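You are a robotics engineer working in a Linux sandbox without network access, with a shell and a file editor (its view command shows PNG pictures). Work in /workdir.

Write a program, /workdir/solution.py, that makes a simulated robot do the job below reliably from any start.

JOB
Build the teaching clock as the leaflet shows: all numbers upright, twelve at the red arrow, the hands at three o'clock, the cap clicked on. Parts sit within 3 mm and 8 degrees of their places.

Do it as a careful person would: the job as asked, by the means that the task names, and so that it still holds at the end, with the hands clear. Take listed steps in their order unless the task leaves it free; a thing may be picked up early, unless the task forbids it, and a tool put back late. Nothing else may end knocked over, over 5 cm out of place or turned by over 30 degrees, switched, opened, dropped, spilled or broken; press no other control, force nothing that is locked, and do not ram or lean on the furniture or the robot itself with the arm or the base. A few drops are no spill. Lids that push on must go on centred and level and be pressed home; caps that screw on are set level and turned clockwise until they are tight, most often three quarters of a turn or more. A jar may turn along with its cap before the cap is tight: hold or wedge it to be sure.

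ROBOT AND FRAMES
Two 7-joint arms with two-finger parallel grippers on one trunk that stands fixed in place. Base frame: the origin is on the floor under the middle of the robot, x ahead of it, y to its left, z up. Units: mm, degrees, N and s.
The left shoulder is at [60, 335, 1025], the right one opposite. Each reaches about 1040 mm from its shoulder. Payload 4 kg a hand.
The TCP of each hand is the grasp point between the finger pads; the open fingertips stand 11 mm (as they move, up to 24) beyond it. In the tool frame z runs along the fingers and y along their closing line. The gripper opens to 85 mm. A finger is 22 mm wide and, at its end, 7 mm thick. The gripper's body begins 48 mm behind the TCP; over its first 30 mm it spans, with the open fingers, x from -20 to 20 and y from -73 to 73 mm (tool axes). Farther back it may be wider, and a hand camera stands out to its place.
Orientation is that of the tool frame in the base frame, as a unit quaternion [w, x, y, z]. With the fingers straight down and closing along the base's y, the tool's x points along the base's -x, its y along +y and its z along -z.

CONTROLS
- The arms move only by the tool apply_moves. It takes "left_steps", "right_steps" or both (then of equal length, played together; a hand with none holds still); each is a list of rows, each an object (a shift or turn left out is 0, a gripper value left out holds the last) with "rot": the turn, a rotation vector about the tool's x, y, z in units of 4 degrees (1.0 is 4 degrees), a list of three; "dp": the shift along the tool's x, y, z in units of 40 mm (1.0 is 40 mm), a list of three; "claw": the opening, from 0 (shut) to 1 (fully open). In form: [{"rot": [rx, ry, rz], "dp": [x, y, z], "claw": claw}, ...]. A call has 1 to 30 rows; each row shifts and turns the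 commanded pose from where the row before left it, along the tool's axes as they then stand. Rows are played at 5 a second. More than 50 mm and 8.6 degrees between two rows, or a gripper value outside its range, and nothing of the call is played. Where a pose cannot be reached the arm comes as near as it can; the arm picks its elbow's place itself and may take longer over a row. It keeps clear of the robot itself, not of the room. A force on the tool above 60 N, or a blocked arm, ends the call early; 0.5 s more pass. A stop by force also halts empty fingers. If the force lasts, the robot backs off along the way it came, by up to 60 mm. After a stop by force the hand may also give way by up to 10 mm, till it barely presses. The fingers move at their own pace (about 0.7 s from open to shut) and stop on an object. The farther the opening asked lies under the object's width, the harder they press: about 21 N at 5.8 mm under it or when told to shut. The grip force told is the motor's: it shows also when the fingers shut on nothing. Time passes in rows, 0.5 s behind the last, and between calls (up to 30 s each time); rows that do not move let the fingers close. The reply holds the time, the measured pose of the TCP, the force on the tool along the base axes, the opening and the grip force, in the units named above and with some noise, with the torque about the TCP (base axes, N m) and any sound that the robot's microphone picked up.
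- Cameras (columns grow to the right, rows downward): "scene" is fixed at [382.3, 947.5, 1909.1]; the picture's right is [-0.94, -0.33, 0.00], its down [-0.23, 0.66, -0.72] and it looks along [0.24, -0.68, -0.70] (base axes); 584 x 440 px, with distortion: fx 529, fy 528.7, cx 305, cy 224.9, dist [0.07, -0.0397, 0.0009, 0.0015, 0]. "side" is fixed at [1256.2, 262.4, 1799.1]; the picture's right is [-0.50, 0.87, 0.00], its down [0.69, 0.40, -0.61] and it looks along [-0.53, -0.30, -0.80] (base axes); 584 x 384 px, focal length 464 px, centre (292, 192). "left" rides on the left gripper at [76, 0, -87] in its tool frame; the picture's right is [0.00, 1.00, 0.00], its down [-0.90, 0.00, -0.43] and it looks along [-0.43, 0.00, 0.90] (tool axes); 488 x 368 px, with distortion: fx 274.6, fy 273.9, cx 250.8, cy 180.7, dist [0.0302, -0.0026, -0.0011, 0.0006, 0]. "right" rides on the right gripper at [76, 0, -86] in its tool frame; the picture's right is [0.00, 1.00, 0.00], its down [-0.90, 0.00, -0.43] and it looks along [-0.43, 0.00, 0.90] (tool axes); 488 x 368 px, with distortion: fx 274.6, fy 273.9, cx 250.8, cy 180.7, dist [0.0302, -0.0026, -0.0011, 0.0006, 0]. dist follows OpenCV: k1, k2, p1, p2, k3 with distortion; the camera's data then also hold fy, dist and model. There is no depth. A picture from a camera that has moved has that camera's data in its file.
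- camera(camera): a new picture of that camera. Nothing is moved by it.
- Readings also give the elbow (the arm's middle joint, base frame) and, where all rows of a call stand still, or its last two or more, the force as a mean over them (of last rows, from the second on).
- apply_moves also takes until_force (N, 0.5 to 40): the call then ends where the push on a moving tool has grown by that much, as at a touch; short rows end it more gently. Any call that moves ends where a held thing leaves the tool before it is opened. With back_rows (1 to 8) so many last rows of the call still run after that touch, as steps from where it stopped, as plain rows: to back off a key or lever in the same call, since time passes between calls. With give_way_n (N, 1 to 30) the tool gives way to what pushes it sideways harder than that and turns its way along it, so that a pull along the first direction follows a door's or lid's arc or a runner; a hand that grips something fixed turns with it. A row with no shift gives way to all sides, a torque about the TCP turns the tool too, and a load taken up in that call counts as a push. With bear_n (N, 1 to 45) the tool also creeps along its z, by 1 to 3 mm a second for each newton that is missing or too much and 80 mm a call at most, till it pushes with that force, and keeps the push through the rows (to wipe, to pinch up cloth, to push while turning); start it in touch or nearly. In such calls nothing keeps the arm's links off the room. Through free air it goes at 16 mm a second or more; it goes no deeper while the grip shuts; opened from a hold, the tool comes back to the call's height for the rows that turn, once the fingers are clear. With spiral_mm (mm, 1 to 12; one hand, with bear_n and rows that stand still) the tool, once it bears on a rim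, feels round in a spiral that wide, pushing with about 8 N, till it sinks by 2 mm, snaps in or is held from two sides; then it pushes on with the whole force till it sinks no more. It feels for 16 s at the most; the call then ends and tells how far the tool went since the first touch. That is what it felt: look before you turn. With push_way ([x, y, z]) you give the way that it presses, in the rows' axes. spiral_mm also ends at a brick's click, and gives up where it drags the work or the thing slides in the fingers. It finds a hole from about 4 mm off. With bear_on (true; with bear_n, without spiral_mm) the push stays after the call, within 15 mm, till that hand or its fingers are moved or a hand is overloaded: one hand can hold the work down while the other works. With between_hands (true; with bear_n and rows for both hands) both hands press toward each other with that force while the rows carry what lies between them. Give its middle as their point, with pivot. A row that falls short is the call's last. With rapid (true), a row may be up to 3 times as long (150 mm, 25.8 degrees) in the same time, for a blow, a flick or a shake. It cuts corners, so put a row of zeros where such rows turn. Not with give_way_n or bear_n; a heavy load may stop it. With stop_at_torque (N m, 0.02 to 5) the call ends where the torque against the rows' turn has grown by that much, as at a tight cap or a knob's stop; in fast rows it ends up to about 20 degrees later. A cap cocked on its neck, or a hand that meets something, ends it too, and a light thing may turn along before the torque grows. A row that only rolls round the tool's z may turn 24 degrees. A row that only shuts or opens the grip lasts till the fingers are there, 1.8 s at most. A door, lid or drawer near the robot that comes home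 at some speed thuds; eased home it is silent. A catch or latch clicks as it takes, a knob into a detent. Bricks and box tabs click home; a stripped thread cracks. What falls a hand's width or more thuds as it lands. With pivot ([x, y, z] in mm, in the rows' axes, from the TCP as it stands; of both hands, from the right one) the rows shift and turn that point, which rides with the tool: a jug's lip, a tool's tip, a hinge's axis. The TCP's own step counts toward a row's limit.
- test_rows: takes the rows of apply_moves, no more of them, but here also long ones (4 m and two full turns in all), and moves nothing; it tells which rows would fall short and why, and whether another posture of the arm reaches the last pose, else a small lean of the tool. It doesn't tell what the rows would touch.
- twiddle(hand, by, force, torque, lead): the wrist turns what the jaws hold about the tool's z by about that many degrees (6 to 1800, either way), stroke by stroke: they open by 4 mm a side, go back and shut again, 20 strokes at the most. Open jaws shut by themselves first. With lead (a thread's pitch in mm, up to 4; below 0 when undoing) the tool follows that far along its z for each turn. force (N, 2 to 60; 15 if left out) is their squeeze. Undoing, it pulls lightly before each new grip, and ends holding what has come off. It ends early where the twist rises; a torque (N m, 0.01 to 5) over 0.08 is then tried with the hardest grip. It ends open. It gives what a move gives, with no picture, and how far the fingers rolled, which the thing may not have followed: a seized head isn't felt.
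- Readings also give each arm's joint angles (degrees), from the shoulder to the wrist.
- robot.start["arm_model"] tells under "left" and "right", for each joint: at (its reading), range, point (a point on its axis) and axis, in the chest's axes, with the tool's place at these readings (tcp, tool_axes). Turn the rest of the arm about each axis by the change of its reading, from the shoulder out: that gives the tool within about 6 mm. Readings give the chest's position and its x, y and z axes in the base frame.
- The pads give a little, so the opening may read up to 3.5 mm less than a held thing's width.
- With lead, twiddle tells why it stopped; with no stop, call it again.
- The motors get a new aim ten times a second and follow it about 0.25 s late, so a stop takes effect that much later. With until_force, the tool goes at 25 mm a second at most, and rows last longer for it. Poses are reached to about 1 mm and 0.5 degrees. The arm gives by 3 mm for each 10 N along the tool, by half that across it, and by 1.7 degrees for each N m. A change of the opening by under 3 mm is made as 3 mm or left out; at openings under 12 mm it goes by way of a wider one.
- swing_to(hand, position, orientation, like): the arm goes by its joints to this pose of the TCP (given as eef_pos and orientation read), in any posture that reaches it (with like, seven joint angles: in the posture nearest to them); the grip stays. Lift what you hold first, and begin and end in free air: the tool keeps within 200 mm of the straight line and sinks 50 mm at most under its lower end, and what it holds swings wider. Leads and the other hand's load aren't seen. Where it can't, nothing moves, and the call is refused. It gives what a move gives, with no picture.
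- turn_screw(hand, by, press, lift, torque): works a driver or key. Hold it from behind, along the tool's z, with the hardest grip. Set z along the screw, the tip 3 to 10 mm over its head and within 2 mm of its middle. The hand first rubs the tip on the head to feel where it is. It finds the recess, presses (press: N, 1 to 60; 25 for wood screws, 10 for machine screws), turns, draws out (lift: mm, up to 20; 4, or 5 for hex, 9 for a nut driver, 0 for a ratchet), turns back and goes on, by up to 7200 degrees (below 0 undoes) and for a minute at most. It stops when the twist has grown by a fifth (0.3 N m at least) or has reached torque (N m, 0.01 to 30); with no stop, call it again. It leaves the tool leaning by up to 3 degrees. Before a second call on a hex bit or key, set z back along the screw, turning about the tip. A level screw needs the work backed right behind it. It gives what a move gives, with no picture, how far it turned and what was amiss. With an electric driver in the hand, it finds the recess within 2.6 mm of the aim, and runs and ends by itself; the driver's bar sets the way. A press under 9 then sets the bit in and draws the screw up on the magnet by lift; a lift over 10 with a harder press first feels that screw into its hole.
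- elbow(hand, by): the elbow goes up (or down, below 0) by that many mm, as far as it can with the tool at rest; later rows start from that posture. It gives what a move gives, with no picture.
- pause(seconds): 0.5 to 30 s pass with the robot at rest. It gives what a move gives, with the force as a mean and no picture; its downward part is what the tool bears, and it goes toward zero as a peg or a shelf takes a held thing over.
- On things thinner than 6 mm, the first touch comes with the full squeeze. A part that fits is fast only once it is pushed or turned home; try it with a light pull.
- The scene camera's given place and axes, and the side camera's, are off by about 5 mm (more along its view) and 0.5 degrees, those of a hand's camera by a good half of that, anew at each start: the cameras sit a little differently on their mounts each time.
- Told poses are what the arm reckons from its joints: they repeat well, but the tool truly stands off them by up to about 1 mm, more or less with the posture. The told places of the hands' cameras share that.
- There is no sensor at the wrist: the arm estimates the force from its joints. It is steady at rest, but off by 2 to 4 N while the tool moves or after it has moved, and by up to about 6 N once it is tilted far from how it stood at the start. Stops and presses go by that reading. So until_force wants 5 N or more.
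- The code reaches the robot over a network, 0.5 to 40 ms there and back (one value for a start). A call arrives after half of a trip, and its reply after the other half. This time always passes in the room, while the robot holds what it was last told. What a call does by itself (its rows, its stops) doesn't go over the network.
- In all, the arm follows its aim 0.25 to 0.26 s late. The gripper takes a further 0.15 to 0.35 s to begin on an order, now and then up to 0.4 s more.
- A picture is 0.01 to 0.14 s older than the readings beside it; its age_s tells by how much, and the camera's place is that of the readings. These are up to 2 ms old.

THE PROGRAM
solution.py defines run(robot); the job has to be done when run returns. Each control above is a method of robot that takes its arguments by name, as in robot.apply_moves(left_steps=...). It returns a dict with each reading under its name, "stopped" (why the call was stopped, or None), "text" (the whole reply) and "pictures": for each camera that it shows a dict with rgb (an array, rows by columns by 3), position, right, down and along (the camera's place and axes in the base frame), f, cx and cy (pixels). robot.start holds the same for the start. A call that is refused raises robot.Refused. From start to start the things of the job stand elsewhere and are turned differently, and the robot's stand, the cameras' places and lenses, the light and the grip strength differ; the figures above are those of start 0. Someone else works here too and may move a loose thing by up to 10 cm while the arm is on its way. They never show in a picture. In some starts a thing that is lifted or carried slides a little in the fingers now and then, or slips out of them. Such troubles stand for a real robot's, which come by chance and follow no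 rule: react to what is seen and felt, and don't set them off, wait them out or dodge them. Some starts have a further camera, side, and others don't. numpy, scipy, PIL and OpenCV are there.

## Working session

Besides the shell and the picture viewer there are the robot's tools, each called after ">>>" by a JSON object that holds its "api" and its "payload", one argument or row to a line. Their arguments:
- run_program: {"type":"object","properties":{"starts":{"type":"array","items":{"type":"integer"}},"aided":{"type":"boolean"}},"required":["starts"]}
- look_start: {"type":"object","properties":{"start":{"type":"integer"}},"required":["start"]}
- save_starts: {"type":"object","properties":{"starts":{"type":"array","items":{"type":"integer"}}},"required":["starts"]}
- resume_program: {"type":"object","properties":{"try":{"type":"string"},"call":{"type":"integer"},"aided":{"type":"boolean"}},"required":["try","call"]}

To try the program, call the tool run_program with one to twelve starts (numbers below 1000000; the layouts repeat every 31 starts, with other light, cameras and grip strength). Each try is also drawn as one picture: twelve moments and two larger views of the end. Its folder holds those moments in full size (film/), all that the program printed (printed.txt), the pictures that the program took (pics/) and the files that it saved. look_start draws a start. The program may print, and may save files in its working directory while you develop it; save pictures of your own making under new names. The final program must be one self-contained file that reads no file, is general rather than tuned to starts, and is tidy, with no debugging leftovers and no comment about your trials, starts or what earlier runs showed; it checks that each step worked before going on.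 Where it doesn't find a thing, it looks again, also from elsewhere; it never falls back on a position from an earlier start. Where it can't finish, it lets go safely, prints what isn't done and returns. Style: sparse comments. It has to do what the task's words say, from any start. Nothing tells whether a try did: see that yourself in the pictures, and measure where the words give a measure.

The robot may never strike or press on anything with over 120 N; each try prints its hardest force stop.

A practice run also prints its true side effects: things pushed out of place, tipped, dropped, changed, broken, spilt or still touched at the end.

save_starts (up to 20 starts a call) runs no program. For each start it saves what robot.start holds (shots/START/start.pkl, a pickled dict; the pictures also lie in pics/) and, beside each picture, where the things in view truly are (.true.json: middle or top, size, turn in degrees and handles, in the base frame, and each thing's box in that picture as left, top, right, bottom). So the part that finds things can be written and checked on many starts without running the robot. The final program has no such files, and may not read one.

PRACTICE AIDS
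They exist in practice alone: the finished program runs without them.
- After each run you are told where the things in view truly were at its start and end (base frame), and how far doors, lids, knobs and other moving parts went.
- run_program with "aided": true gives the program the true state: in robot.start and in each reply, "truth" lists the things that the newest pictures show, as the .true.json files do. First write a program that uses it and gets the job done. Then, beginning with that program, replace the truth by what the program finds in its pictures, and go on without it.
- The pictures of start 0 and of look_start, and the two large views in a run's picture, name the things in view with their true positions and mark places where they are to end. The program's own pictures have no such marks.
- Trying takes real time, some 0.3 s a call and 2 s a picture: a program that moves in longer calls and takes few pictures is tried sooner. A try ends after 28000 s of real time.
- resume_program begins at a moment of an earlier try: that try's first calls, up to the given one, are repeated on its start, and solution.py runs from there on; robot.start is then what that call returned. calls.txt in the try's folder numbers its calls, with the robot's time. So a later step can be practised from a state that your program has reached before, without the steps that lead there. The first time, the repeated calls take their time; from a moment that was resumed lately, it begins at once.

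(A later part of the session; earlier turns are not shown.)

```bash
cd /workdir; cat src/i_job.py
```

```text
# ---------------------------------------------------------------- the job

class Clockmaker:
    def __init__(self, robot):
        self.link = Link(robot)
        self.arms = [Arm(self.link, side) for side in ("left", "right")]
        self.arm, self.bench, self.face = self.arms[1], Bench(BENCH_HEIGHT), None
        self.parts, self.mounted, self.loose = all_parts(), {}, []
        self.held, self.shunned, self.capped = None, [], False

    # moving

    def relief(self, without=None):
        """What is in the way, apart from whatever lies at the given place."""
        placed = [(thing.part, thing.pose) for thing in self.loose if thing.fit > 0.6 or thing.part.colour != "black"]
        placed += [(part, self.face @ seat) for part, seat in self.mounted.items()]
        return self.bench.relief(self.face, [(part, pose) for part, pose in placed if without is None
                                             or part in self.mounted or norm(origin(pose) - without) > 17])

    def use(self, arm):
        if arm is not self.arm:
            self.travel(self.arm.rest)
            self.arm = arm

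    def raised(self, tools):
        """The poses lifted until the hand passes over the axle. Away from the clock a load is carried lower."""
        lift = self.bench.height + FACE_HEIGHT + AXLE_HEIGHT + 12 - hand_bottom(tools, self.arm.opening)
        if self.held:
            part, grip = self.held
            level = np.interp(norm(tools[..., :2, 3] - self.face[:2, 3]), (150, 230), (67, 52))
            lift = np.maximum(lift - 12, self.bench.height + level - carry(tools @ grip, part.corners)[..., 2].min(-1))
        return self.arm.within_reach(shifted(tools, np.multiply.outer(lift.clip(0), UP)))

    def route(self, goal):
        """Waypoints to the goal that keep over the clock, off the clutter and away from a straight wrist."""
        arm = self.arm
        start, end = arm.here, arm.coordinates(goal)
        middle, place = (start + end) / 2, np.arange(6) < 3
        withdrawn = middle * [1, 1, 1, 0, 0, 1] + [-90, 0, 70, 0, 0, 0]
        routes = []
        for detour, via in enumerate((middle, np.where(place, middle, start), np.where(place, middle, end), withdrawn)):
            way = np.vstack([np.linspace(start, via, 6), np.linspace(via, end, 6)[1:]])
            if self.held:
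                way[1:-1, 2] = min(start[2], end[2])
            poses = self.raised(arm.from_coordinates(way))
            way[:, :3] = origin(poses)
            _, _, bend, roll = arm.posture(poses)
            awkward = (20 - bend).clip(0).max() + (abs(roll) - 165).clip(0).max()
            dips = self.bench.clutter.clearance(poses, arm.opening)[1].max()
            routes.append((awkward + 3 * dips ** 0.5 + 0.5 * detour, way))
        close = norm(start[:3] - end[:3]) < 25 and norm(start[3:] - end[3:]) < 10
        return [end] if close else [*min(routes, key=lambda route: route[0])[1], end]

    def travel(self, goal, opening=None):
        arm = self.arm
        for _ in range(2):
            if arm.contorted() and not self.held:
                arm.play(arm.line(self.route(arm.rest), 45))
                arm.untwist()
            if stopped := arm.play(arm.line(self.route(goal), 28 if self.held else 45), opening):
                raise Trouble(stopped)
            if norm(offset(arm.aim, goal)) < 5:
                return
        raise Trouble("the arm does not get to its place")

    def skim(self, goal):
        """Takes the load across the clock to the goal, no higher than need be."""
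        arm, (part, grip), relief = self.arm, self.held, Relief(self.relief().wide)
        way = np.linspace(arm.here, arm.coordinates(goal, arm.here[5]), 15)
        way[:, 2] = goal[2, 3]
        tools = arm.from_coordinates(way)
        gaps = np.minimum(relief.clearance(tools, arm.opening)[0],
                          above(relief.narrow, carry(tools @ grip, part.points)).min(1))
        end, lifts = way[-1].copy(), (6 - gaps).clip(0)
        way[:, 2] += (lifts - 6 * abs(np.subtract.outer(np.arange(15), np.arange(15)))).max(1)
        way[:, 2] = np.maximum(way[:, 2], arm.aim[2, 3] - 8 * np.arange(15))
        if stopped := arm.play(arm.line([*way, end], 18)):
            raise Trouble(stopped)

    def lift(self):
        """Straight up, and with a load in from the bench's edge."""
        arm = self.arm
        goals = [self.raised(arm.aim)]
        if self.held:
            goals.append(self.raised(shifted(goals[0], [max(self.face[0, 3] - 40 - arm.aim[0, 3], 0), 0, 0])))
        way = [arm.coordinates(goal, arm.here[5]) for goal in goals]
        if stopped := arm.play(arm.line(way, 20 if self.held else 45)):
            raise Trouble(stopped)

    # looking

    def look(self, target, distance, tilt, arms=None, unlike=(), merit=None):
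        """Takes a picture of the target, at about that tilt and from another side than the views given."""
        relief, options = self.relief(without=target), []
        for arm in arms or self.arms:
            tools = arm.viewpoints(target, distance)
            eyes = origin(tools @ arm.mount)
            sight = target + unit(eyes - target)[:, None] * np.arange(15, 150, 5)[:, None]
            dips = self.bench.clutter.clearance(tools, FULL_OPENING)[1]
            cost = (arm.strain(tools) + 2.0 * (arm is not self.arm) + norm(origin(tools) - origin(arm.aim)) / 200
                    + abs(arm.posture(tools)[3] - arm.posture(arm.aim)[3]) / 90
                    + abs(angle_between(eyes - target, UP) - tilt) / 8
                    + np.where(dips < 3, 4 * dips ** 0.5, np.inf)
                    + 20 - relief.clearance(tools, FULL_OPENING)[0]
                    + 4 * (above(relief.narrow, sight).min(1) < 0)
                    + 3 * (above(self.bench.clutter.exact, sight).min(1) < 0))
            for view in unlike:
                cost += (55 - angle_between(eyes - target, view.eye - target)).clip(0) / 8
            if merit:
                cost -= merit(eyes)
            options.append((cost.min(), arm, tools[cost.argmin()]))
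        cost, arm, tool = min(options, key=lambda option: option[0])
        if not np.isfinite(cost):
            raise Trouble("the camera cannot get there")
        self.use(arm)
        self.travel(tool, None if self.held else FULL_OPENING)
        return arm.picture()

    def search_face(self, slack):
        """Finds the clock face from high up, near where it was or else anywhere before the robot."""
        height = self.bench.height + FACE_HEIGHT
        around, turn = ([640, 0, height], None) if self.face is None else (origin(self.face), self.face[:3, :3])
        places = [(0, 0), (0, 0), (0, 160), (0, -160), (70, 60), (-70, -60), (0, 320), (0, -320)]
        for attempt, (x, y) in list(enumerate(places))[0 if self.held else 1:]:
            view = self.look(np.add(around, [x, y, 0]), 360 if attempt else 225, 10, [self.arm] if self.held else None)
            face = rough_face(view, height, slack, turn)
            if face is not None:
                self.face = face
                return
        raise Trouble("the clock face is not to be seen")

    def see_face(self, view):
        """Brings the face's pose up to date; tells whether the view showed it."""
        face = locate_face(view, self.face, slack=0.3, enough=45)
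        if face is None or norm(offset(face, self.face)) > 3:
            face = rough_face(view, self.face[2, 3], 0.3, self.face[:3, :3])
        if face is not None:
            self.face = frame(face[:3, :3], np.r_[face[:2, 3], self.face[2, 3]])
        return face is not None

    def fingertips(self, point):
        """The most upright pose of the arm at work that puts the lowest edge of its shut fingers on the point."""
        tools = np.array([self.arm.leaning(point, lean, 0) for lean in range(0, 50, 3)])
        tools = shifted(tools, -FINGERTIP * tools[:, :3, 2] + 11 * abs(tools[:, 2, :1]) * UP)
        return tools[(self.arm.strain(shifted(tools, 40 * UP)) + 0.05 * np.arange(len(tools))).argmin()]

    def touch_dial(self):
        """The height of the dial by touch."""
        arm = self.arm
        tool = self.fingertips(origin(self.face) + 40 * unit((arm.shoulder - origin(self.face)) * [1, 1, 0]))
        self.travel(arm.within_reach(shifted(tool, 48 * UP)), opening=0)
        arm.grip(0)
        early = arm.move(shifted(tool, 18 * UP), step=5, until_force=8)
        touched = not early and arm.shift(-36 * UP, step=2, until_force=6)
        height = hand_bottom(arm.pose, 0)
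        self.lift()
        if not touched:
            raise Trouble("the dial is not where it was seen")
        return height

    def calibrate_camera(self):
        """Gives the pictures of the dial from which the camera's mount was measured."""
        arm, views = self.arm, []
        for roll in (-100, 0, 100):
            if roll == 0:
                height = self.touch_dial()
            turn = arm.leaning(origin(self.face), 22, roll)[:3, :3]
            self.travel(arm.within_reach(arm.regarding(origin(self.face), 235, turn)), FULL_OPENING)
            views.append(arm.picture())
        self.face = calibrate(arm.lens, views, self.face, height)
        self.bench = Bench(self.face[2, 3] - FACE_HEIGHT)
        return views

    def scan(self, arm, wide):
        """Pictures of the bench on one arm's side of the clock."""
        places = [(-70, 190), (90, 190), (90, 340), (-70, 340), (0, 450)]
        if wide:
            places = [(-90, 40), (40, 0), (170, 60), (170, 250), (0, 260), (-110, 270), (-80, 460), (130, 470)]
        views = []
        for x, y in places:
            target = origin(self.face) + [x, y * np.sign(arm.shoulder[1]), -10]
            outer = y > 400
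            try:
                views.append(self.look(target, 340, 25 if outer else 10, [arm],
                                       merit=lambda eyes: -outer * abs(eyes[:, 1] - self.face[1, 3]) / 40))
            except Trouble as trouble:
                print(f"A view of the bench is left out: {trouble}.")
        return views

    def candidates(self, colour):
        return [part for part in self.parts if part.colour == colour and part not in self.mounted]

    def screen(self, view):
        """Takes the mounted parts out of the view's colours, and tells it what may hide a loose part."""
        placed = [(part, self.face @ seat) for part, seat in self.mounted.items()]
        for colour in COLOURS:
            taken = view.cover([carry(pose, piece) for part, pose in placed if part.colour == colour
                                for piece in part.pieces], 4)
            view.masks[colour] &= ~taken
            view.taken[colour] = taken.astype(np.float32)
        view.heights = self.bench.relief(self.face, placed).exact
        return view

    def things_in(self, views, around=None):
        """The loose things in the views that may be parts; with a place given, only its neighbours."""
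        things, views = [], [self.screen(view) for view in views]
        for colour in filter(self.candidates, COLOURS):
            left = [blob for view in views for blob in blobs(view, colour) if self.bench.may_hold(blob.spot, self.face)
                    and (around is None or 17 < norm((blob.spot - around)[:2]) < 65)]
            left.sort(key=lambda blob: norm(blob.spot - blob.view.eye))
            while left:
                near = [blob for blob in left if norm(blob.spot - left[0].spot) < 19]
                left = [blob for blob in left if blob not in near]
                if around is None or len(near) > 1:
                    things.append(identify(self.candidates(colour), near[:3], [blob.view for blob in near[:3]]))
        return [thing for thing in things if thing.fit > 0.4 and self.bench.may_hold(thing.middle, self.face)]

    def record(self, thing):
        self.loose = [other for other in self.loose if norm(other.middle - thing.middle) > 19] + [thing]

    def prepare(self):
        """Measures both cameras against the dial, and charts the bench."""
        for arm in self.arms:
            if arm.contorted():
                arm.untwist()
        self.travel(self.arm.rest)
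        self.arm, views = self.arms[0], []
        for arm in self.arms:
            for attempt in range(4):
                try:
                    if self.face is None or attempt:
                        self.search_face(slack=6.0)
                    self.use(arm)
                    views += self.calibrate_camera()
                    break
                except Trouble as trouble:
                    print(f"The {arm.side} camera is not measured yet: {trouble}.")
            else:
                raise Trouble(f"the {arm.side} camera could not be measured")
            views += self.scan(arm, wide=False)
        self.bench.chart_boards(views, self.face)
        self.bench.chart_clutter(views, self.face)
        self.loose = self.things_in(views)

    def survey(self, wide):
        self.search_face(slack=0.3)
        first = [self.arm] + [arm for arm in self.arms if arm is not self.arm]
        views = [self.arm.picture()] + [view for arm in first for view in self.scan(arm, wide)]
        self.bench.chart_boards(views, self.face)
        self.loose = self.things_in(views)

    def inspect(self, colour, spot):
        """Looks at a thing from several sides until its pose and mark are clear; None if it is no part."""
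        views, patches, thing = [], [], None
        for _ in range(5):
            merit = None
            if thing and len(thing.open):
                def merit(eyes):
                    squareness = facing(thing.part, thing.open[:, None], eyes)
                    return 12 * (squareness - 0.2).clip(0, 0.35).mean(0) / 0.35
            views.append(self.screen(self.look(spot, 215, 33, unlike=views, merit=merit)))
            misses = [(norm(np.cross(blob.ray, spot - blob.view.eye)), blob) for blob in blobs(views[-1], colour)]
            miss, blob = min(misses, key=lambda pair: pair[0], default=(np.inf, None))
            if miss < (15 if len(patches) > 1 else 28):
                patches.append(blob)
                spot = meeting(patches)
                if not self.bench.may_hold(spot, self.face):
                    return None
            elif len(views) > len(patches) + 1 and len(patches) < 2:
                return None
            if len(patches) > 1:
                thing = identify(self.candidates(colour), patches, views)
                unseen = [pose for pose in thing.open if facing(thing.part, pose, origin(pose) + 99 * UP) > -0.5]
                if thing.fit > thing.part.good_fit and (not unseen or len(thing.open) == 1):
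                    break
        if not thing or thing.fit < thing.part.least_fit:
            return None
        for neighbour in self.things_in(views, around=thing.middle):
            if neighbour.fit > 0.65:
                self.record(neighbour)
        self.record(thing)
        return thing

    def find(self, part):
        for search in range(3):
            if search:
                self.survey(wide=search > 1)
            things = [thing for thing in self.loose if part in thing.scores]
            for thing in sorted(things, key=lambda thing: -thing.scores[part]):
                if search == 0 and thing.scores[part] < thing.score - 0.25:
                    break
                self.loose = [other for other in self.loose if other is not thing]
                seen = self.inspect(part.colour, thing.middle)
                if seen and seen.part is part:
                    if self.candidates(part.colour) == [part]:
                        self.loose = [seen] + [other for other in self.loose if other.part.colour != part.colour]
                    return seen
        raise Lost("it is not to be seen")

    def shows_seated(self, part, view):
        seat = self.face @ self.mounted[part]
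        if isinstance(part, Block):
            match = legibility(part, seat[None], [view])[0][0]
            self.note("seated", part.name, match)
            return match > 0.66
        cap = isinstance(part, Cap)
        pose, fit = refine(part, seat, [view], (0.7, 0.7, 0.3, 0.01, 0.01, 0.01 if cap else 30), close=cap)
        self.note("seated", part.name, fit, offset(pose, seat))
        return fit > (0.62 if cap else 0.45) and norm(offset(pose, seat) / [2.5, 2.5, 2.5, 4, 4, 4]) < 1

    def check(self, part, views):
        """Tells whether a mounted part is seen in its seat; if not, it counts as loose again."""
        if any(self.shows_seated(part, view) for view in views):
            return True
        views = []
        for attempt in range(3):
            views.append(self.look(origin(self.face @ self.mounted[part]), 230, 20, unlike=views))
            if not self.see_face(views[-1]) and attempt == 0:
                self.search_face(slack=0.3)
            elif self.shows_seated(part, views[-1]):
                return True
        self.loose.append(Guess(part, self.face @ self.mounted.pop(part)))
        return False

    # handling

    def pick(self, thing, move):
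        part, arm = thing.part, move.arm
        self.use(arm)
        tool = move.source @ move.grasp
        away = 35 * way_out(tool)
        self.travel(shifted(tool, away), move.width + LEEWAY)
        views, doubt = [self.screen(arm.picture())], (1, 1, 0.03, 0.01, 0.01, 0.2)
        pose, fit = refine(part, move.source, views, doubt, read=thing.read)
        self.note("hover", fit, offset(pose, move.source))
        if fit < 0.6:
            pose, fit = refine(part, move.source, views, doubt, read=thing.read, close=True)
            self.note("hover2", fit, offset(pose, move.source))
        if fit < 0.5 or norm(offset(pose, move.source)) > 6:
            raise Trouble("it no longer lies where it was seen")
        tool = pose @ move.grasp
        arm.steer(shifted(tool, away))
        arm.shift(-away, step=5, until_force=8)
        if norm(origin(arm.pose) - origin(tool)) > 2:
            raise Trouble("the fingers met something on the way down")
        arm.grip(0)
        if not -4.5 < arm.opening - move.width < 2.5:
            arm.grip(move.width + LEEWAY)
            raise Trouble("the fingers did not get hold of it")
        self.held = part, shifted(inverse(move.grasp), origin(inverse(arm.pose) @ tool) * [1, 0, 1])
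        self.loose.remove(thing)

    def see_held(self, view):
        """Brings the pose of the part in the fingers up to date."""
        part, grip = self.held
        pose, fit = in_fingers(part, view.tool @ grip, view)
        if fit < 0.35 or view.opening < 8:
            raise Trouble("it is not seen in the fingers")
        self.held = part, inverse(view.tool) @ pose
        return fit

    def bring(self, target, height):
        """Carries the part to that height over a target in the face's frame, looking at the dial on the way."""
        arm = self.arm
        for attempt in range(4):
            turn = (self.face @ target @ inverse(self.held[1]))[:3, :3]
            self.travel(self.raised(arm.regarding(origin(self.face), 190 + 45 * attempt, turn)))
            view = arm.picture()
            self.see_held(view)
            if not self.see_face(view):
                self.search_face(slack=0.3)
                continue
            self.skim(shifted(self.tool_for(target, height), height * UP))
            view = arm.picture()
            self.see_held(view)
            face = locate_face(view, self.face, slack=0.1, enough=20)
            self.note("near face", None if face is None else offset(face @ target, self.face @ target))
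            if face is not None and norm(offset(face, self.face)) < 3:
                self.face = shifted(self.face, (origin(face @ target) - origin(self.face @ target)) * [1, 1, 0])
                return
            if attempt:
                return
        raise Trouble("the dial is not to be seen")

    def tool_for(self, target, height):
        """The tool's pose that holds the part at a target in the face's frame, if that pose is free."""
        tool = self.face @ target @ inverse(self.held[1])
        if not np.isfinite(self.arm.strain(shifted(tool, height * UP), slack=10)):
            raise Trouble("its place is out of reach")
        if self.relief().clearance(tool[None], self.arm.opening + LEEWAY - 3, tight=True)[0] < -1.5:
            raise Trouble("it sits so in the fingers that they would touch the clock")
        return tool

    def release(self):
        self.arm.grip(self.arm.opening + LEEWAY)
        self.held = None
        if abs(self.arm.aim[2, 1]) > 0.2:
            self.arm.shift(25 * way_out(self.arm.aim), step=8)
        self.lift()

    def set_down(self, thing, tool):
        """Lowers the part until it touches, and notes where it is."""
        arm, (part, grip) = self.arm, self.held
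        arm.move(shifted(tool, -2 * UP), step=4, until_force=7)
        thing.pose = arm.pose @ grip
        self.loose.append(thing)
        self.release()

    def insert(self, seat):
        """Lowers the part home, feeling round for the hole where it meets a rim."""
        arm, part = self.arm, self.held[0]
        for _ in range(3):
            self.bring(seat, part.stroke + 10)
            tool = self.tool_for(seat, 0)
            arm.steer(shifted(tool, (part.stroke + 2.5) * UP))
            arm.shift(-(part.stroke + 3.5) * UP, step=3, until_force=7)
            self.note("insert", part.name, offset(arm.pose, tool))
            if 3.5 < arm.pose[2, 3] - tool[2, 3] < part.stroke:
                arm.bear_down(13)
                self.note("bear", offset(arm.pose, tool))
            if arm.pose[2, 3] - tool[2, 3] > part.stroke - 2.5:
                arm.bear_down(10, spiral_mm=4)
                self.note("spiral", offset(arm.pose, tool))
            if arm.pose[2, 3] - tool[2, 3] < part.stroke - 5.5:
                return self.release()
        raise Trouble("it does not go home")

    def note(self, *words):
        pass

    def carry_once(self, part):
        """Takes the part to its seat, or to a rest on the way there."""
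        thing = self.find(part)
        known = thing.read or isinstance(part, Cap) and len(thing.open) == 1
        planner = Planner(self.arms, part, self.face, self.relief(without=origin(thing.pose)), self.bench.clutter)
        move = planner.next_move(thing.pose, known, self.shunned)
        self.note("plan", part.name, move, thing, planner.total)
        target = inverse(self.face) @ move.target
        self.shunned.append(move.source @ move.grasp)
        self.pick(thing, move)
        try:
            self.lift()
            if move.final:
                self.insert(target)
                self.mounted[part] = target
            else:
                self.bring(target, 25)
                self.set_down(thing, self.tool_for(target, 0))
        except MISHAPS:
            self.put_back(thing, move)
            raise

    def put_back(self, thing, move):
        """Returns the part to where it was taken; if it has fallen, notes where to look for it.

        Where it fell over its seat, it may have gone home by itself.
        """
        arm = self.arm
        self.link.call("pause", seconds=1)
        if self.held and arm.opening > 8:
            try:
                tool = move.source @ move.grasp
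                self.travel(shifted(tool, 30 * UP))
                return self.set_down(thing, shifted(tool, -6 * UP))
            except Trouble:
                pass
        self.held = None
        place = np.r_[(arm.pose @ inverse(move.grasp))[:2, 3], self.bench.height + 22]
        self.loose.append(Guess(thing.part, frame(p=place)))
        if move.final and norm(place[:2] - move.target[:2, 3]) < 20:
            self.mounted[thing.part] = inverse(self.face) @ move.target
            if self.check(thing.part, []):
                self.loose.pop()

    def press_home(self, cap):
        """Presses on the cap with shut fingers until it clicks."""
        top = origin(self.face) + (cap.seats[0, 2, 3] + cap.corners[:, 2].max()) * UP
        self.use(min(self.arms, key=lambda arm: norm(top - arm.shoulder)))
        if not self.check(cap, []):
            raise Trouble("it is not seen on the axle")
        arm, tool = self.arm, self.fingertips(np.r_[self.face[:2, 3], top[2]])
        self.travel(shifted(tool, 25 * UP), opening=0)
        arm.grip(0)
        arm.steer(shifted(tool, 8 * UP))
        if not arm.shift(-12 * UP, step=2, until_force=5):
            raise Trouble("it is not felt on the axle")
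        arm.bear_down(6)
        before = arm.pose[2, 3]
        self.note("press", offset(arm.pose, tool))
        for force in (15, 25, 35, 45):
            if not self.link.clicked:
                arm.bear_down(force, rows=5)
                self.note("press", force, offset(arm.pose, tool), arm.reading("force"), self.link.clicked)
        arm.bear_down(6, rows=5)
        self.note("pressed", offset(arm.pose, tool))
        sunk = 1.0 < before - arm.pose[2, 3] < 3
        if not (self.link.clicked or sunk):
            arm.shift(-17 * UP, step=1.5)
            arm.shift(17 * UP)
        self.capped = self.link.clicked or sunk
        arm.shift(25 * UP)
        if not self.capped:
            raise Trouble("it has not clicked")

    def mount(self, part):
        self.shunned = []
        for _ in range(12):
            try:
                if part not in self.mounted:
                    self.link.clicked = False
                    self.carry_once(part)
                    if part not in self.mounted:
                        continue
                    if not self.check(part, [self.arm.picture()]):
                        raise Trouble("it is not seen in its place")
                if isinstance(part, Cap) and not self.capped:
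                    self.press_home(part)
                return
            except Lost as trouble:
                return print(f"The {part.name} is left out for now: {trouble}.")
            except MISHAPS as trouble:
                print(f"The {part.name} needs another try: {trouble}.")
                self.arm.move(self.raised(self.arm.aim))

    def review(self):
        """Looks the clock over; parts that are out of place count as loose again."""
        views = []
        for _ in range(2):
            views.append(self.look(origin(self.face), 290, 14, unlike=views))
            if not self.see_face(views[-1]):
                self.search_face(slack=0.3)
        for part in list(self.mounted):
            if not self.check(part, views):
                print(f"The {part.name} is no longer in its place.")

    def build(self):
        self.prepare()
        for count in (3, 6, 9, 12, 13, 14, 15):
            due = self.parts[:count]
            for _ in range(3):
                for part in due:
                    self.mount(part)
                if count in (12, 14, 15):
                    self.review()
                if all(part in self.mounted for part in due):
                    break
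            else:
                raise Trouble("the leaflet's next step cannot follow")

    def clear_away(self):
        """Takes both hands away from the clock."""
        for arm in sorted(self.arms, key=lambda arm: arm is not self.arm):
            self.arm = arm
            self.travel(arm.rest, FULL_OPENING)


def run(robot):
    maker = Clockmaker(robot)
    for step in (maker.build, maker.clear_away):
        try:
            step()
        except MISHAPS as trouble:
            print(f"Stopped: {trouble}.")
    undone = [part.name for part in maker.parts if part not in maker.mounted]
    if not undone and not maker.capped:
        undone = ["the click of the cap"]
    print("Not done: " + ", ".join(undone) + "." if undone else "The clock is built.")
```

```bash
cd /workdir; cat show.sh; ./show.sh 020_start106 590 830 220 | head -150
```

```text
#!/bin/bash
# run from to
awk -v a=$2 -v b=$3 '{ if (match($0,/#[0-9]+\]/)) {n=substr($0,RSTART+1,RLENGTH-2)+0; if (n>=a && n<=b) print}}' runs/$1/dev.txt | grep -v "Expected\|Traceback" | cut -c1-${4:-170}
[803 #591] inspect cap 0.96 0.96 False 1 [ 727.9 -390.1  866.3] tilt 0 ('black', array([ 728.4, -388.4,  868.4]))
[803 #591] PLAN cap right w20 tilt 0 lean 0->0 cost 0.5 tip [ 0.  0. -4.] FINAL
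[808 #593] hover 0.80 [-1.3  1.9  0.   0.  -0.   0. ]
[821 #603]   stop: INJECTED the held thing left the tool
[823 #604] PRINT The cap needs another try: injected: the held thing left the tool.
[829 #609] inspect cap 0.91 0.91 False 1 [612.1 -28.8 879.1] tilt 0 ('black', array([616.1,  -9.5, 871.9]))
[829 #609] PLAN cap left w20 tilt 0 lean 0->0 cost 0.7 tip [ 0.   0.  -1.5] FINAL
[838 #612] hover 0.90 [ 1.1  0.1  0.  -0.  -0.   0. ]
[854 #626]   stop: INJECTED the held thing left the tool
[856 #627] PRINT The cap needs another try: injected: the held thing left the tool.
[862 #632] inspect cap 0.97 0.97 False 1 [585.   12.1 882.8] tilt 0 ('black', array([612. ,  12.1, 871.9]))
[862 #632] PLAN cap left w20 tilt 0 lean 0->0 cost 0.2 tip [ 0.  0. -8.] FINAL
[866 #634] hover 0.91 [ 0.7 -0.  -0.   0.   0.   0. ]
[875 #644] held 0.90 [-0.2 -0.  -0.2  0.  -0.  -0. ] open 19.90
[875 #644] face True [ 1.  -1.2  0.2]
[876 #646] held 0.91 [-0.1  0.1  0.1 -0.  -0.   0. ] open 19.90
[876 #646] near face [ 0.9 -1.5 -0.5  0.   0.   0.3]
[879 #649]   stop: INJECTED the held thing left the tool
[886 #654] PRINT The cap needs another try: injected: the held thing left the tool.
[892 #659] inspect cap 0.98 1.25 True 0 [583.5  12.2 879.1] tilt 180 ('black', array([583.5,  12.4, 881.6]))
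[892 #659] PLAN cap left w20 tilt 180 lean 50->40 cost 27.8 tip [ 0.   0.  -1.5] rest
[903 #661] hover 0.72 [-1.8 -2.6  0.   0.  -0.  -0. ]
[908 #665] PRINT The cap needs another try: the fingers met something on the way down.
[914 #670] inspect cap 0.98 1.25 True 0 [583.9  13.6 879.1] tilt 180 ('black', array([583.5,  12.2, 879.1]))
[914 #670] PLAN cap left w20 tilt 180 lean 50->40 cost 29.5 tip [ 0.   0.  -1.5] rest
[921 #672] hover 0.76 [-0.8 -1.7  0.   0.  -0.  -0. ]
[936 #682] held 0.90 [-0.3  0.1 -0.3  0.   0.   0. ] open 19.60
[936 #682] face True [1.3 0.2 0.1]
[937 #684] held 0.74 [ 0.  0.  0. -0. -0. -0.] open 19.60
[937 #684] near face [-0.6 -0.4  1.  -0.   0.  -0. ]
[948 #692] inspect cap 0.95 1.15 True 0 [619.2  42.6 882. ] tilt 90 ('black', array([619.5,  41.7, 881.4]))
[948 #692] PLAN cap right w20 tilt 90 lean 20->40 cost 7.2 tip [-0.   2.3  0.6] rest
[962 #697] hover 0.90 [-1.7  0.9 -0.   0.   0.   0. ]
[980 #714] held 0.64 [-0.2 -0.1 -0.2 -0.  -0.1 -0. ] open 19.90
[980 #714] face True [-0.6  0.7 -0.5]
[982 #716] held 0.78 [ 0.2 -0.3  0.2  0.  -5.9 -0.1] open 19.90
[982 #716] near face None
[983 #718] held 0.78 [ 0.  -0.2 -0.   0.   0.1 -0.2] open 19.90
[983 #718] face True [-0.4  0.2  0.1]
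[984 #720] held 0.68 [ 0.  -0.2  0.   0.   0.  -0.1] open 19.90
[984 #720] near face [ 0.2  0.1  0.6 -0.   0.  -0.2]
[996 #729] inspect cap 0.95 0.95 False 1 [585.4  25.6 878.8] tilt 0 ('black', array([593.2,  17.9, 883.5]))
[996 #729] PLAN cap left w20 tilt 0 lean 0->0 cost 0.4 tip [ 0.  0. -4.] FINAL
[1004 #732] hover 0.94 [ 1.3 -0.7 -0.   0.  -0.   0. ]
[1016 #744] held 0.72 [-0.1  0.  -0.5  0.  -0.  -0. ] open 19.60
[1016 #744] face True [-0.  -0.3  0.2]
[1018 #747] held 0.82 [-0.1  0.1  0.   0.  -0.   0. ] open 19.60
[1018 #747] near face [-0.1 -0.1  0.4  0.   0.  -0. ]
[1023 #752] insert cap [ 0.1  0.5  1.2  0.  -0.1  0.2]
[1027 #757] seated cap 0.94 [-0.   0.8  0.1 -0.  -0.   0. ]
[1029 #759] face True [ 0.9 -0.7 -0. ]
[1029 #759] seated cap 0.90 [ 0.2 -0.1  0.   0.  -0.  -0. ]
[1038 #767] press [ 0.3 -0.2  1.6 -0.1 -0.4 -0.2]
[1038 #768]   text: heard: snap
[1040 #768] press 15 [ 0.1 -0.3  0.7 -0.2 -0.5 -0.2] [-4.2, 1.7, 16.0] True
[1041 #769] pressed [ 0.  -0.2  0.3 -0.1 -0.3 -0.2]
[1043 #771] ----- review
[1044 #773] face True [ 0.9  0.7 -0.1]
[1046 #775] face True [-1.4 -0.   0.2]
[1046 #775] seated block 1 0.92
[1046 #775] seated block 2 0.94
[1046 #775] seated block 3 0.94
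[1046 #775] seated block 4 0.90
[1046 #775] seated block 5 0.88
[1046 #775] seated block 6 0.89
[1046 #775] seated block 7 0.93
[1046 #775] seated block 8 0.92
[1046 #775] seated block 9 0.93
[1046 #775] seated block 10 0.86
[1046 #775] seated block 11 0.94
[1046 #775] seated block 12 0.93
[1046 #775] seated hour hand 0.51 [ 1.1 -0.2 -0.  -0.  -0.  -0.4]
[1046 #775] seated minute hand 0.74 [ 1.2 -0.  -0.   0.  -0.   9.4]
[1046 #775] seated minute hand 0.73 [ 0.  -0.2  0.  -0.  -0.   9.4]
[1048 #777] face True [-0.1 -0.4 -0.1]
[1048 #777] seated minute hand 0.78 [ 0.3  0.1  0.1  0.  -0.   9.6]
[1050 #779] face True [2.  0.2 0.1]
[1050 #779] seated minute hand 0.72 [ 0.3  0.1  0.1  0.  -0.   9.4]
[1054 #781] face True [-1.6  0.3 -0.3]
[1054 #781] seated minute hand 0.59 [ 0.8 -0.   0.1 -0.   0.   9.5]
[1054 #781] PRINT The minute hand is no longer in its place.
[1054 #781] seated cap 0.73 [ 0.8  0.1 -0.   0.  -0.  -0. ]
[1054 #781] ===== minute hand (resume call 781)
[1063 #787] inspect minute hand 0.86 0.86 True 0 [635.7  -0.3 889.3] tilt 0 ('blue', array([658.4,   0.1, 888.9]))
[1063 #787] PLAN minute hand left w23 tilt 0 lean 0->0 cost 0.5 tip [ 0.  0. -6.] FINAL
[1066 #789] hover 0.87 [-0.2 -0.2  0.  -0.   0.  -0.1]
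[1075 #799] held 0.67 [-0.1  0.1 -0.3 -0.1 -0.1  1.1] open 22.40
[1075 #799] face False [0. 0. 0.]
[1079 #804]   text: heard: thud, thud
[1082 #805]   stop: INJECTED the held thing left the tool
[1084 #806] PRINT The minute hand needs another try: injected: the held thing left the tool.
[1089 #811] inspect None ('blue', array([600.9, 167.6, 871.9]))
```

```bash
cd /workdir; cat src/a_geom.py src/d_parts.py src/h_plan.py
```

```text
"""Builds the teaching clock in the leaflet's order: blocks 1 to 12, hour hand, minute hand, cap.

Poses are 4 x 4 matrices in the base frame; lengths are in mm and angles in degrees.
"""
from copy import copy

import cv2
import numpy as np
from scipy.optimize import least_squares
from scipy.spatial import ConvexHull
from scipy.spatial.transform import Rotation

UP = np.array([0.0, 0.0, 1.0])
DOWNWARD = np.diag([1.0, -1.0, -1.0])

# The clock face. Its frame lies on the dial, with y toward twelve.
BENCH_HEIGHT = 850.0
FACE_RADIUS, FACE_HEIGHT, DIAL_RADIUS = 124.0, 21.0, 73.2
POCKET_RING, POCKET_DEPTH = 94.4, 10.0
AXLE_RADIUS, AXLE_HEIGHT = 4.0, 34.5
BOARD_SIZE, BOARD_HEIGHT = np.array([226.0, 262.0]), 9.0

# The hand: how far the fingertips stand beyond the TCP, the full opening, and the opening beyond a part's width.
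FINGERTIP, FULL_OPENING = 24.0, 85.0
LEEWAY = 11.0


class Trouble(Exception):
    """A step did not work out."""


class Lost(Trouble):
    """A part is nowhere to be seen."""


MISHAPS = (Trouble, ValueError, cv2.error)


# ---------------------------------------------------------------- geometry

def norm(v):
    return np.linalg.norm(v, axis=-1)


def unit(v):
    return v / np.maximum(norm(v), 1e-9)[..., None]


def dot(a, b):
    return (a * b).sum(-1)


def wrap(angle):
    return (angle + 180) % 360 - 180


def angle_between(a, b):
    return np.degrees(np.arccos(np.clip(dot(unit(a), unit(b)), -1, 1)))


def rotation(vector):
    vector = np.asarray(vector, float)
    matrix = Rotation.from_rotvec(vector.reshape(-1, 3), degrees=True).as_matrix()
    return matrix.reshape(vector.shape[:-1] + (3, 3))


def rotvec(matrix):
    return Rotation.from_matrix(matrix.reshape(-1, 3, 3)).as_rotvec(degrees=True).reshape(matrix.shape[:-1])


def yawed(angle):
    return rotation(np.multiply.outer(angle, UP))


def frame(R=np.eye(3), p=(0, 0, 0)):
    p = np.asarray(p, float)
    T = np.zeros(np.broadcast_shapes(R.shape[:-2], p.shape[:-1]) + (4, 4))
    T[..., :3, :3], T[..., :3, 3], T[..., 3, 3] = R, p, 1
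    return T


def inverse(T):
    return np.linalg.inv(T)


def origin(T):
    return T[..., :3, 3]


def carry(T, points):
    return points @ np.swapaxes(T[..., :3, :3], -1, -2) + T[..., None, :3, 3]


def shifted(T, by):
    return frame(T[..., :3, :3], origin(T) + by)


def nudged(T, step):
    """T shifted by step[:3] and turned about its own origin by step[3:]."""
    return frame(rotation(step[..., 3:]) @ T[..., :3, :3], origin(T) + step[..., :3])


def offset(T, reference):
    """The step that nudges the reference onto T."""
    turn = rotvec(T[..., :3, :3] @ np.swapaxes(reference[..., :3, :3], -1, -2))
    return np.concatenate([origin(T) - origin(reference), turn], -1)


def aligning(a, b):
    """The least rotation that takes direction a to direction b."""
    return rotation(unit(np.cross(a, b) + [1e-7, 0, 0]) * angle_between(a, b)[..., None])


def polar(radius, angle, z=0.0):
    """Points at a clockwise angle from the y axis."""
    a = np.radians(angle)
    return np.stack(np.broadcast_arrays(radius * np.sin(a), radius * np.cos(a), z), -1)


def lattice(*axes):
    return np.stack(np.meshgrid(*axes, indexing="ij"), -1).astype(float)


# ---------------------------------------------------------------- the parts

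COLOURS = ("red", "yellow", "green", "blue", "black")
DIGITS = """
..++##++.. ...++#+... ..++##++.. ...+##++.. .....+##+. .+#####++. ...+###+.. .+######+. ...++++... ...++++...
.+######.. ..+####... .+######+. .+######+. ....+###+. .########. ..######+. +########+ .+######+. ..#####+..
.+##++##+. .+#####... .###++###. .###++###. ....####+. .###+++++. .+###+##+. .+++++###+ .###++###. .#######+.
.##+..###. .##+##+... .##+..+##. .##+..+##. ...+####+. .##+...... .###..+++. ......+##. .##+..+##. .##+..###.
+##+..+##. .+..##+... .++...+##. ..+...+##. ..+##+##+. .##+...... .##+...... ......##+. .##+..+##. +##...+##.
+##+..+##+ ....##+... ......###. ......###. ..+#++##+. .###+##+.. +##+++++.. .....+##.. .###..###. +##...+##+
+##+..+##+ ....###... .....+##+. ....+###+. .+##.+##+. .#######+. +#######+. ....+##+.. .+######+. +##+..+##+
+##+..+##+ ....###... ....+###.. ...+###+.. .+#+..##+. .########. +###++###. ....+##... .+######+. .###++###+
+##+..+##+ ....###... ...+###... ....++##+. +##+.+##+. .+++..+##+ +##+..+##+ ...+##+... .+##++##+. .+#######+
+##+..+##+ ....###... ..+###.... ......+##+ +##++####+ ......+##+ +##+..+##+ ...+##.... .##+..+##+ ..++#++##+
+##+..+##. ....###... .+###..... .++....##+ ########## ......+##+ +##+..+##+ ...###.... +##+..+##+ ......+##.
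.##+.+###. ....###... .###+..... +##+..+##+ ++++#####+ +##+..+##+ .###..+##+ ...##+.... +##+..+##+ .++...+##.
.+######+. ..++###++. +####++++. .###++###. .....+##+. .###++###. .+#######. ..+##+.... .###++###. .###++##+.
..+####+.. .########+ +########+ .+######+. ......##+. .+######+. ..+#####+. ..+##+.... .+######+. .+#####+..
...++++... .+#######+ +#######+. ..++##++.. ......+++. ..+####+.. ...++#++.. ..+#+..... ..+####+.. ..+###+...
"""


def slab(outline, low, high):
    return np.vstack([np.c_[outline, np.full(len(outline), z)] for z in (low, high)])


def circle(radius, corners=24):
    return polar(radius, np.arange(corners) * 360 / corners)[:, :2]


def oblong(x, y):
    return np.array([[x, y], [x, -y], [-x, -y], [-x, y]], float)


def filled(piece, step):
    """Points throughout a convex piece."""
    points = lattice(*[np.linspace(low, high, int((high - low) / step) + 2)
                       for low, high in zip(piece.min(0), piece.max(0))]).reshape(-1, 3)
    planes = ConvexHull(piece).equations
    return np.vstack([piece, points[(points @ planes[:, :3].T + planes[:, 3] < 0.01).all(1)]])


def aslant(tilt, bearing):
    """The downward direction in the frame of a part that is tilted toward that bearing."""
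    return polar(np.sin(np.radians(tilt)), bearing, -np.cos(np.radians(tilt)))


class Part:
    """A part's shape as convex pieces; z is up and y toward twelve when it sits in the clock.

    Twins are turns that keep the shape and only move the mark; spins change nothing at all.
    It stands on any of its bases, and settles upright when let go on one of its slants.
    It goes home to its seat by a straight stroke from above.
    """

    twins = spins = np.eye(3)[None]
    bases, slants = [-UP], []
    mark = None
    least_fit, good_fit = 0.5, 0.68

    def __init__(self, name, colour, pieces, seat, stroke):
        self.name, self.colour, self.pieces, self.stroke = name, colour, pieces, stroke
        self.seats = seat @ frame(self.spins)
        self.corners = np.vstack(pieces)
        self.middle = (self.corners.min(0) + self.corners.max(0)) / 2
        self.points = np.vstack([filled(piece, 4) for piece in pieces])
        self.grasps, self.widths, self.risks = np.zeros((0, 4, 4)), np.zeros(0), np.zeros(0)

    def add_grasps(self, closing, width, flat, heights, backs, asides=(0,), risk=0.0, middle=np.zeros(3)):
        """Tool poses round one closing line, with the fingertips ending back from and aside of points on the axis.

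        Flat gives the half sizes of the faces that the pads meet, round the part's origin or another middle.
        """
        upward = UP if abs(closing[2]) < 0.5 else polar(1, 0)
        across = np.cross(upward, closing)
        turns = rotation(np.outer(np.arange(0, 360, 10), closing)) @ np.column_stack([across, closing, -upward])
        grasps = np.concatenate([frame(turns, middle + height * upward + turns @ [aside, 0, -FINGERTIP - back])
                                 for height in heights for back in backs for aside in asides])
        patch = middle + lattice(*[np.linspace(-half, half, 12) for half in flat]).reshape(-1, 2) @ [across, upward]
        x, _, z = np.moveaxis(carry(inverse(grasps), patch), -1, 0)
        area = ((abs(x) < 10.5) & (z < FINGERTIP - 0.5)).mean(1) * 4 * max(flat[0], 10) * flat[1]
        x, y, z = np.moveaxis(carry(inverse(grasps), self.points), -1, 0)
        fouled = (abs(x) < 12) & (abs(y) > width / 2 + 0.5) & (z < FINGERTIP + 0.8)
        fouled |= (abs(x) < 25) & (z < -25)
        good = (area > 70) & ~fouled.any(1)
        self.grasps = np.concatenate([self.grasps, grasps[good]])
        self.widths = np.r_[self.widths, np.full(good.sum(), width)]
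        self.risks = np.r_[self.risks, risk + (110 / area[good]) ** 2]

    def may_go_home(self, poses):
        return np.full(poses.shape[:-2], True)

    def levelled(self, pose):
        """The pose turned the least way to rest on a face, and the angle of that turn."""
        bases = pose[:3, :3] @ np.hstack(self.twins @ np.transpose(self.bases))
        lowest = bases[:, bases[2].argmin()]
        return frame(aligning(lowest, -UP) @ pose[:3, :3], origin(pose)), angle_between(lowest, -UP)


class Block(Part):
    def __init__(self, number):
        hexagon = number % 3 == 1
        if hexagon:
            outline, foot, top = (circle(16.1 - inset, 6) for inset in (0, 2.3, 1.1))
            sides, group = polar(1, np.arange(30, 360, 60)), "D6"
        else:
            x, y, group = (10.5, 16, "D2") if number % 3 == 2 else (13, 13, "O")
            outline, foot, top = (oblong(x - inset, y - inset) for inset in (0, 2, 1))
            sides = polar(1, np.arange(0, 360, 90))
        body = np.vstack([slab(outline, -11, 12), slab(foot, -13, -11), slab(top, 12, 13)])
        seat = frame(p=polar(POCKET_RING, 30 * number, 13 - POCKET_DEPTH))
        colour = COLOURS[(number - 1) // 3]
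        super().__init__(f"block {number}", colour, [body], seat, POCKET_DEPTH)
        self.twins, self.bases = Rotation.create_group(group).as_matrix(), [-UP, *sides]

        halves = (outline @ sides[:, :2].T).max(0)
        points = lattice(np.arange(-8.25, 8.3, 0.75), np.arange(-11.25, 11.3, 0.75), [13]).reshape(-1, 3)
        points = points[(points @ sides.T < halves - 2).all(1)]
        ink = sample(numeral(number), points[:, :2] * [10, -10] + 119.5)
        self.mark = points, -ink if colour == "yellow" else ink

        heights, backs = np.arange(-4, 11, 2), (-4, 0, 4)
        for side, half, other in zip(sides, halves, np.roll(halves, 1)):
            self.add_grasps(side, 2 * half, (8 if hexagon else other, 12), heights, backs)
        for corner in polar(1, np.arange(0, 360, 60)) if hexagon else []:
            self.add_grasps(corner, 32, (2, 12), heights, backs, risk=1.5)
        for end in (UP, -UP):
            self.add_grasps(end, 26, (9.5, 11), (-3, 0, 3), backs)


class Pointer(Part):
    """A hand of the clock: a hub with a blade and a tail at its foot."""

    bases = [-UP, UP, polar(1, 90), polar(1, 270)]
    slants = [aslant(52, 90), aslant(52, 270), aslant(70, 180)]

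    def __init__(self, name, colour, length, half, root, angle, level):
        blade = np.array([[0, length], [half, length - 13.5], [root, 0], [-root, 0], [-half, length - 13.5]])
        tail = np.array([[5, 0], [8, -23], [-8, -23], [-5, 0]])
        pieces = [slab(circle(12), -6, 6), slab(blade, -6, -2.3), slab(tail, -6, -2.3)]
        super().__init__(name, colour, pieces, frame(yawed(-angle), UP * (level + 6)), AXLE_HEIGHT - level)
        for closing in polar(1, np.arange(22.5, 360, 45)):
            risk = 0.5 * closing[1] ** 2
            self.add_grasps(closing, 23.2, (4.6, 6), np.arange(-4, 5, 1), (-3, 0), risk=risk)
            self.add_grasps(closing, 23.2, (4.6, 6), [0], np.arange(-6, 3, 1.5), (-10, -7, -4, 4, 7, 10), risk + 0.7)
        for sign in (1, -1):
            self.add_grasps(sign * UP, 12, (9.5, 9.5), [0], (-4, 0, 3), risk=1.0)
            self.add_grasps(polar(sign, 90), half + root, (8, 4), (-3, -1.5, 0), (-7, -4), risk=2.0,
                            middle=polar(27, 0, -6))


class Cap(Part):
    twins, spins = np.array([np.eye(3), DOWNWARD]), yawed(np.arange(0, 360, 15))
    bases, slants = [-UP, polar(1, 0), polar(1, 180)], [aslant(30, 0), aslant(30, 180)]
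    least_fit, good_fit = 0.66, 0.84

    def __init__(self):
        body = np.vstack([slab(circle(10), -8, 5.5), slab(circle(6), 6, 7.2), slab(circle(2), 6, 8)])
        super().__init__("cap", "black", [body], frame(p=UP * 33), AXLE_HEIGHT - 25)
        points = polar(np.array([[1], [2.5], [6], [7.5]]), np.arange(0, 360, 20), -8).reshape(-1, 3)
        self.mark = points, 1.0 * (norm(points[:, :2]) > AXLE_RADIUS)
        for closing in polar(1, np.array([90, 270])):
            self.add_grasps(closing, 20, (2, 7), np.arange(-6, 5, 1.5), (-5, -2.5, 0, 2.5))

    def may_go_home(self, poses):
        return poses[..., 2, 2] > 0.85

    def levelled(self, pose):
        axis = pose[:3, 2]
        level = unit(axis * ([0, 0, 1] if abs(axis[2]) > 0.7 else [1, 1, 0]))
        return frame(aligning(axis, level) @ pose[:3, :3], origin(pose)), angle_between(axis, level) / 3


def numeral(number):
    """An underlined number as it is printed on a block, at ten pixels to the mm."""
    font = np.float32([[".+#".index(c) for c in row] for row in DIGITS.split()]).reshape(15, 10, 10)
    glyphs = np.hstack([font[:, int(digit)] for digit in str(number)])
    width, height = (120, 156) if number < 10 else (176, 114)
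    top, left = 106 - height // 2, 120 - width // 2
    ink = np.zeros((240, 240), np.float32)
    ink[top:top + height, left:left + width] = cv2.resize(glyphs, (width, height))
    ink[200:218, 55:185] = 2
    return cv2.GaussianBlur(ink, (0, 0), 6)


def all_parts():
    hands = [Pointer("hour hand", "red", 45, 7, 8.5, 90, 0), Pointer("minute hand", "blue", 68.5, 5, 5, 0, 12)]
    return [Block(number) for number in range(1, 13)] + hands + [Cap()]


# ---------------------------------------------------------------- choosing grasps

class Move:
    """One carry of a part: by which arm and grasp, from which pose to which, and whether that is its seat."""

    def __init__(self, arm, grasp, width, source, target, final):
        self.arm, self.grasp, self.width = arm, grasp, width
        self.source, self.target, self.final = source, target, final


class Planner:
    """Finds the cheapest way of a part to its seat, with rests on the dial to take a new grip where needed."""

    REGRIP = 3.0

    def __init__(self, arms, part, face, relief, clutter):
        self.arms, self.part, self.face, self.relief, self.clutter = arms, part, face, relief, clutter

    def costs(self, poses, lean=63, slant=1, lift=35, care=1, tight=False):
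        """The cost of holding the part at each pose, by each arm, with each grasp.

        Lean limits the fingers' angle to the vertical, slant that of their closing line to the level.
        """
        grasps, widths = self.part.grasps, self.part.widths
        leans = np.degrees(np.arccos((-poses[:, 2, :3] @ grasps[:, :3, 2].T).clip(-1, 1)))
        slants = np.degrees(np.arcsin(abs(poses[:, 2, :3] @ grasps[:, :3, 1].T).clip(0, 1)))
        p, g = np.nonzero((leans < lean) & (slants < slant))
        tools = poses[p] @ grasps[g]
        strains = np.array([np.maximum(arm.strain(tools), arm.strain(shifted(tools, lift * UP))) for arm in self.arms])
        reached = np.isfinite(strains).any(0)
        p, g, tools, strains = p[reached], g[reached], tools[reached], strains[:, reached]
        gap = self.relief.clearance(tools, widths[g] + LEEWAY, tight)[0]
        clear = gap > 1
        p, g, tools, strains, gap = p[clear], g[clear], tools[clear], strains[:, clear], gap[clear]
        dips = self.clutter.clearance(tools, widths[g] + LEEWAY, tight)[1]
        cost = (care * (leans[p, g] / 40) ** 2 + (slants[p, g] / 20) ** 2 + ((3.5 - gap) / 2).clip(0) ** 2
                + np.where(dips < 25, 2 * dips ** 0.5, np.inf))
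        costs = np.full((len(poses), len(self.arms), len(grasps)), np.inf, np.float32)
        costs[p, :, g] = (strains + cost).T
        return costs

    def rests(self, bases):
        """The free places on the dial, with the part on each of the bases; 1 mm low, to leave a margin."""
        spots, poses = carry(self.face, polar(46, np.arange(22.5, 360, 45), -1)), [np.zeros((0, 4, 4))]
        for base in bases:
            turns = yawed(np.arange(0, 360, 30)) @ aligning(base, -UP)
            poses.append(frame(turns, spots[:, None] + UP * (self.part.corners @ base).max()).reshape(-1, 4, 4))
        poses = np.concatenate(poses)
        return poses[above(self.relief.wide, carry(poses, self.part.points)).min(1) > -1.5]

    def next_move(self, pose, known, shunned):
        """Only a part whose mark is known may go straight to its seat. Shunned holds tool poses tried before."""
        part = self.part
        sources, seats = pose @ frame(part.spins), self.face @ part.seats
        roomy, tight = (self.costs(sources, slant=40, tight=tight) for tight in (False, True))
        take = np.minimum(roomy, tight + 12) + part.risks
        for tool in shunned:
            tools = sources[:, None] @ part.grasps
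            near = norm(offset(tools, tool) / [9, 9, 2, 25, 25, 25]) < 1
            akin = (norm(origin(tools - tool)) < 40) & (abs(tools[..., :3, 1] @ tool[:3, 1]) > 0.95)
            take += (2 * near + 1.5 * akin)[:, None]
        home = self.costs(seats, lift=part.stroke + 12, care=2) + 0.5 * part.risks
        targets, totals = seats, take.min(0) + home + (0 if known and part.may_go_home(pose) else np.inf)
        if totals.min() > self.REGRIP + 2 and len(stands := self.rests(part.bases)):
            slants = self.rests(part.slants)
            rests = np.concatenate([stands, slants])
            there = np.concatenate([self.costs(stands), self.costs(slants, lean=73, slant=40)]) + 0.5 * part.risks
            to_go = np.where(part.may_go_home(rests), self.REGRIP + (there + home.min(0)).min((1, 2)), np.inf)
            to_go[len(stands):] = to_go[:len(stands)].min() + 1
            for _ in range(2):
                onward = (there + to_go[:, None, None]).min(0)
                to_go = np.minimum(to_go, self.REGRIP + (there + onward).min((1, 2)))
            detours = take.min(0) + there + to_go[:, None, None]
            if detours.min() < totals.min():
                targets, totals = rests, detours
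        if not np.isfinite(totals.min()):
            raise Trouble("no grasp is free and within reach")
        target, arm, grasp = np.unravel_index(totals.argmin(), totals.shape)
        self.total = totals.min()
        return Move(self.arms[arm], part.grasps[grasp], part.widths[grasp], sources[take[:, arm, grasp].argmin()],
                    targets[target], targets is seats)
```

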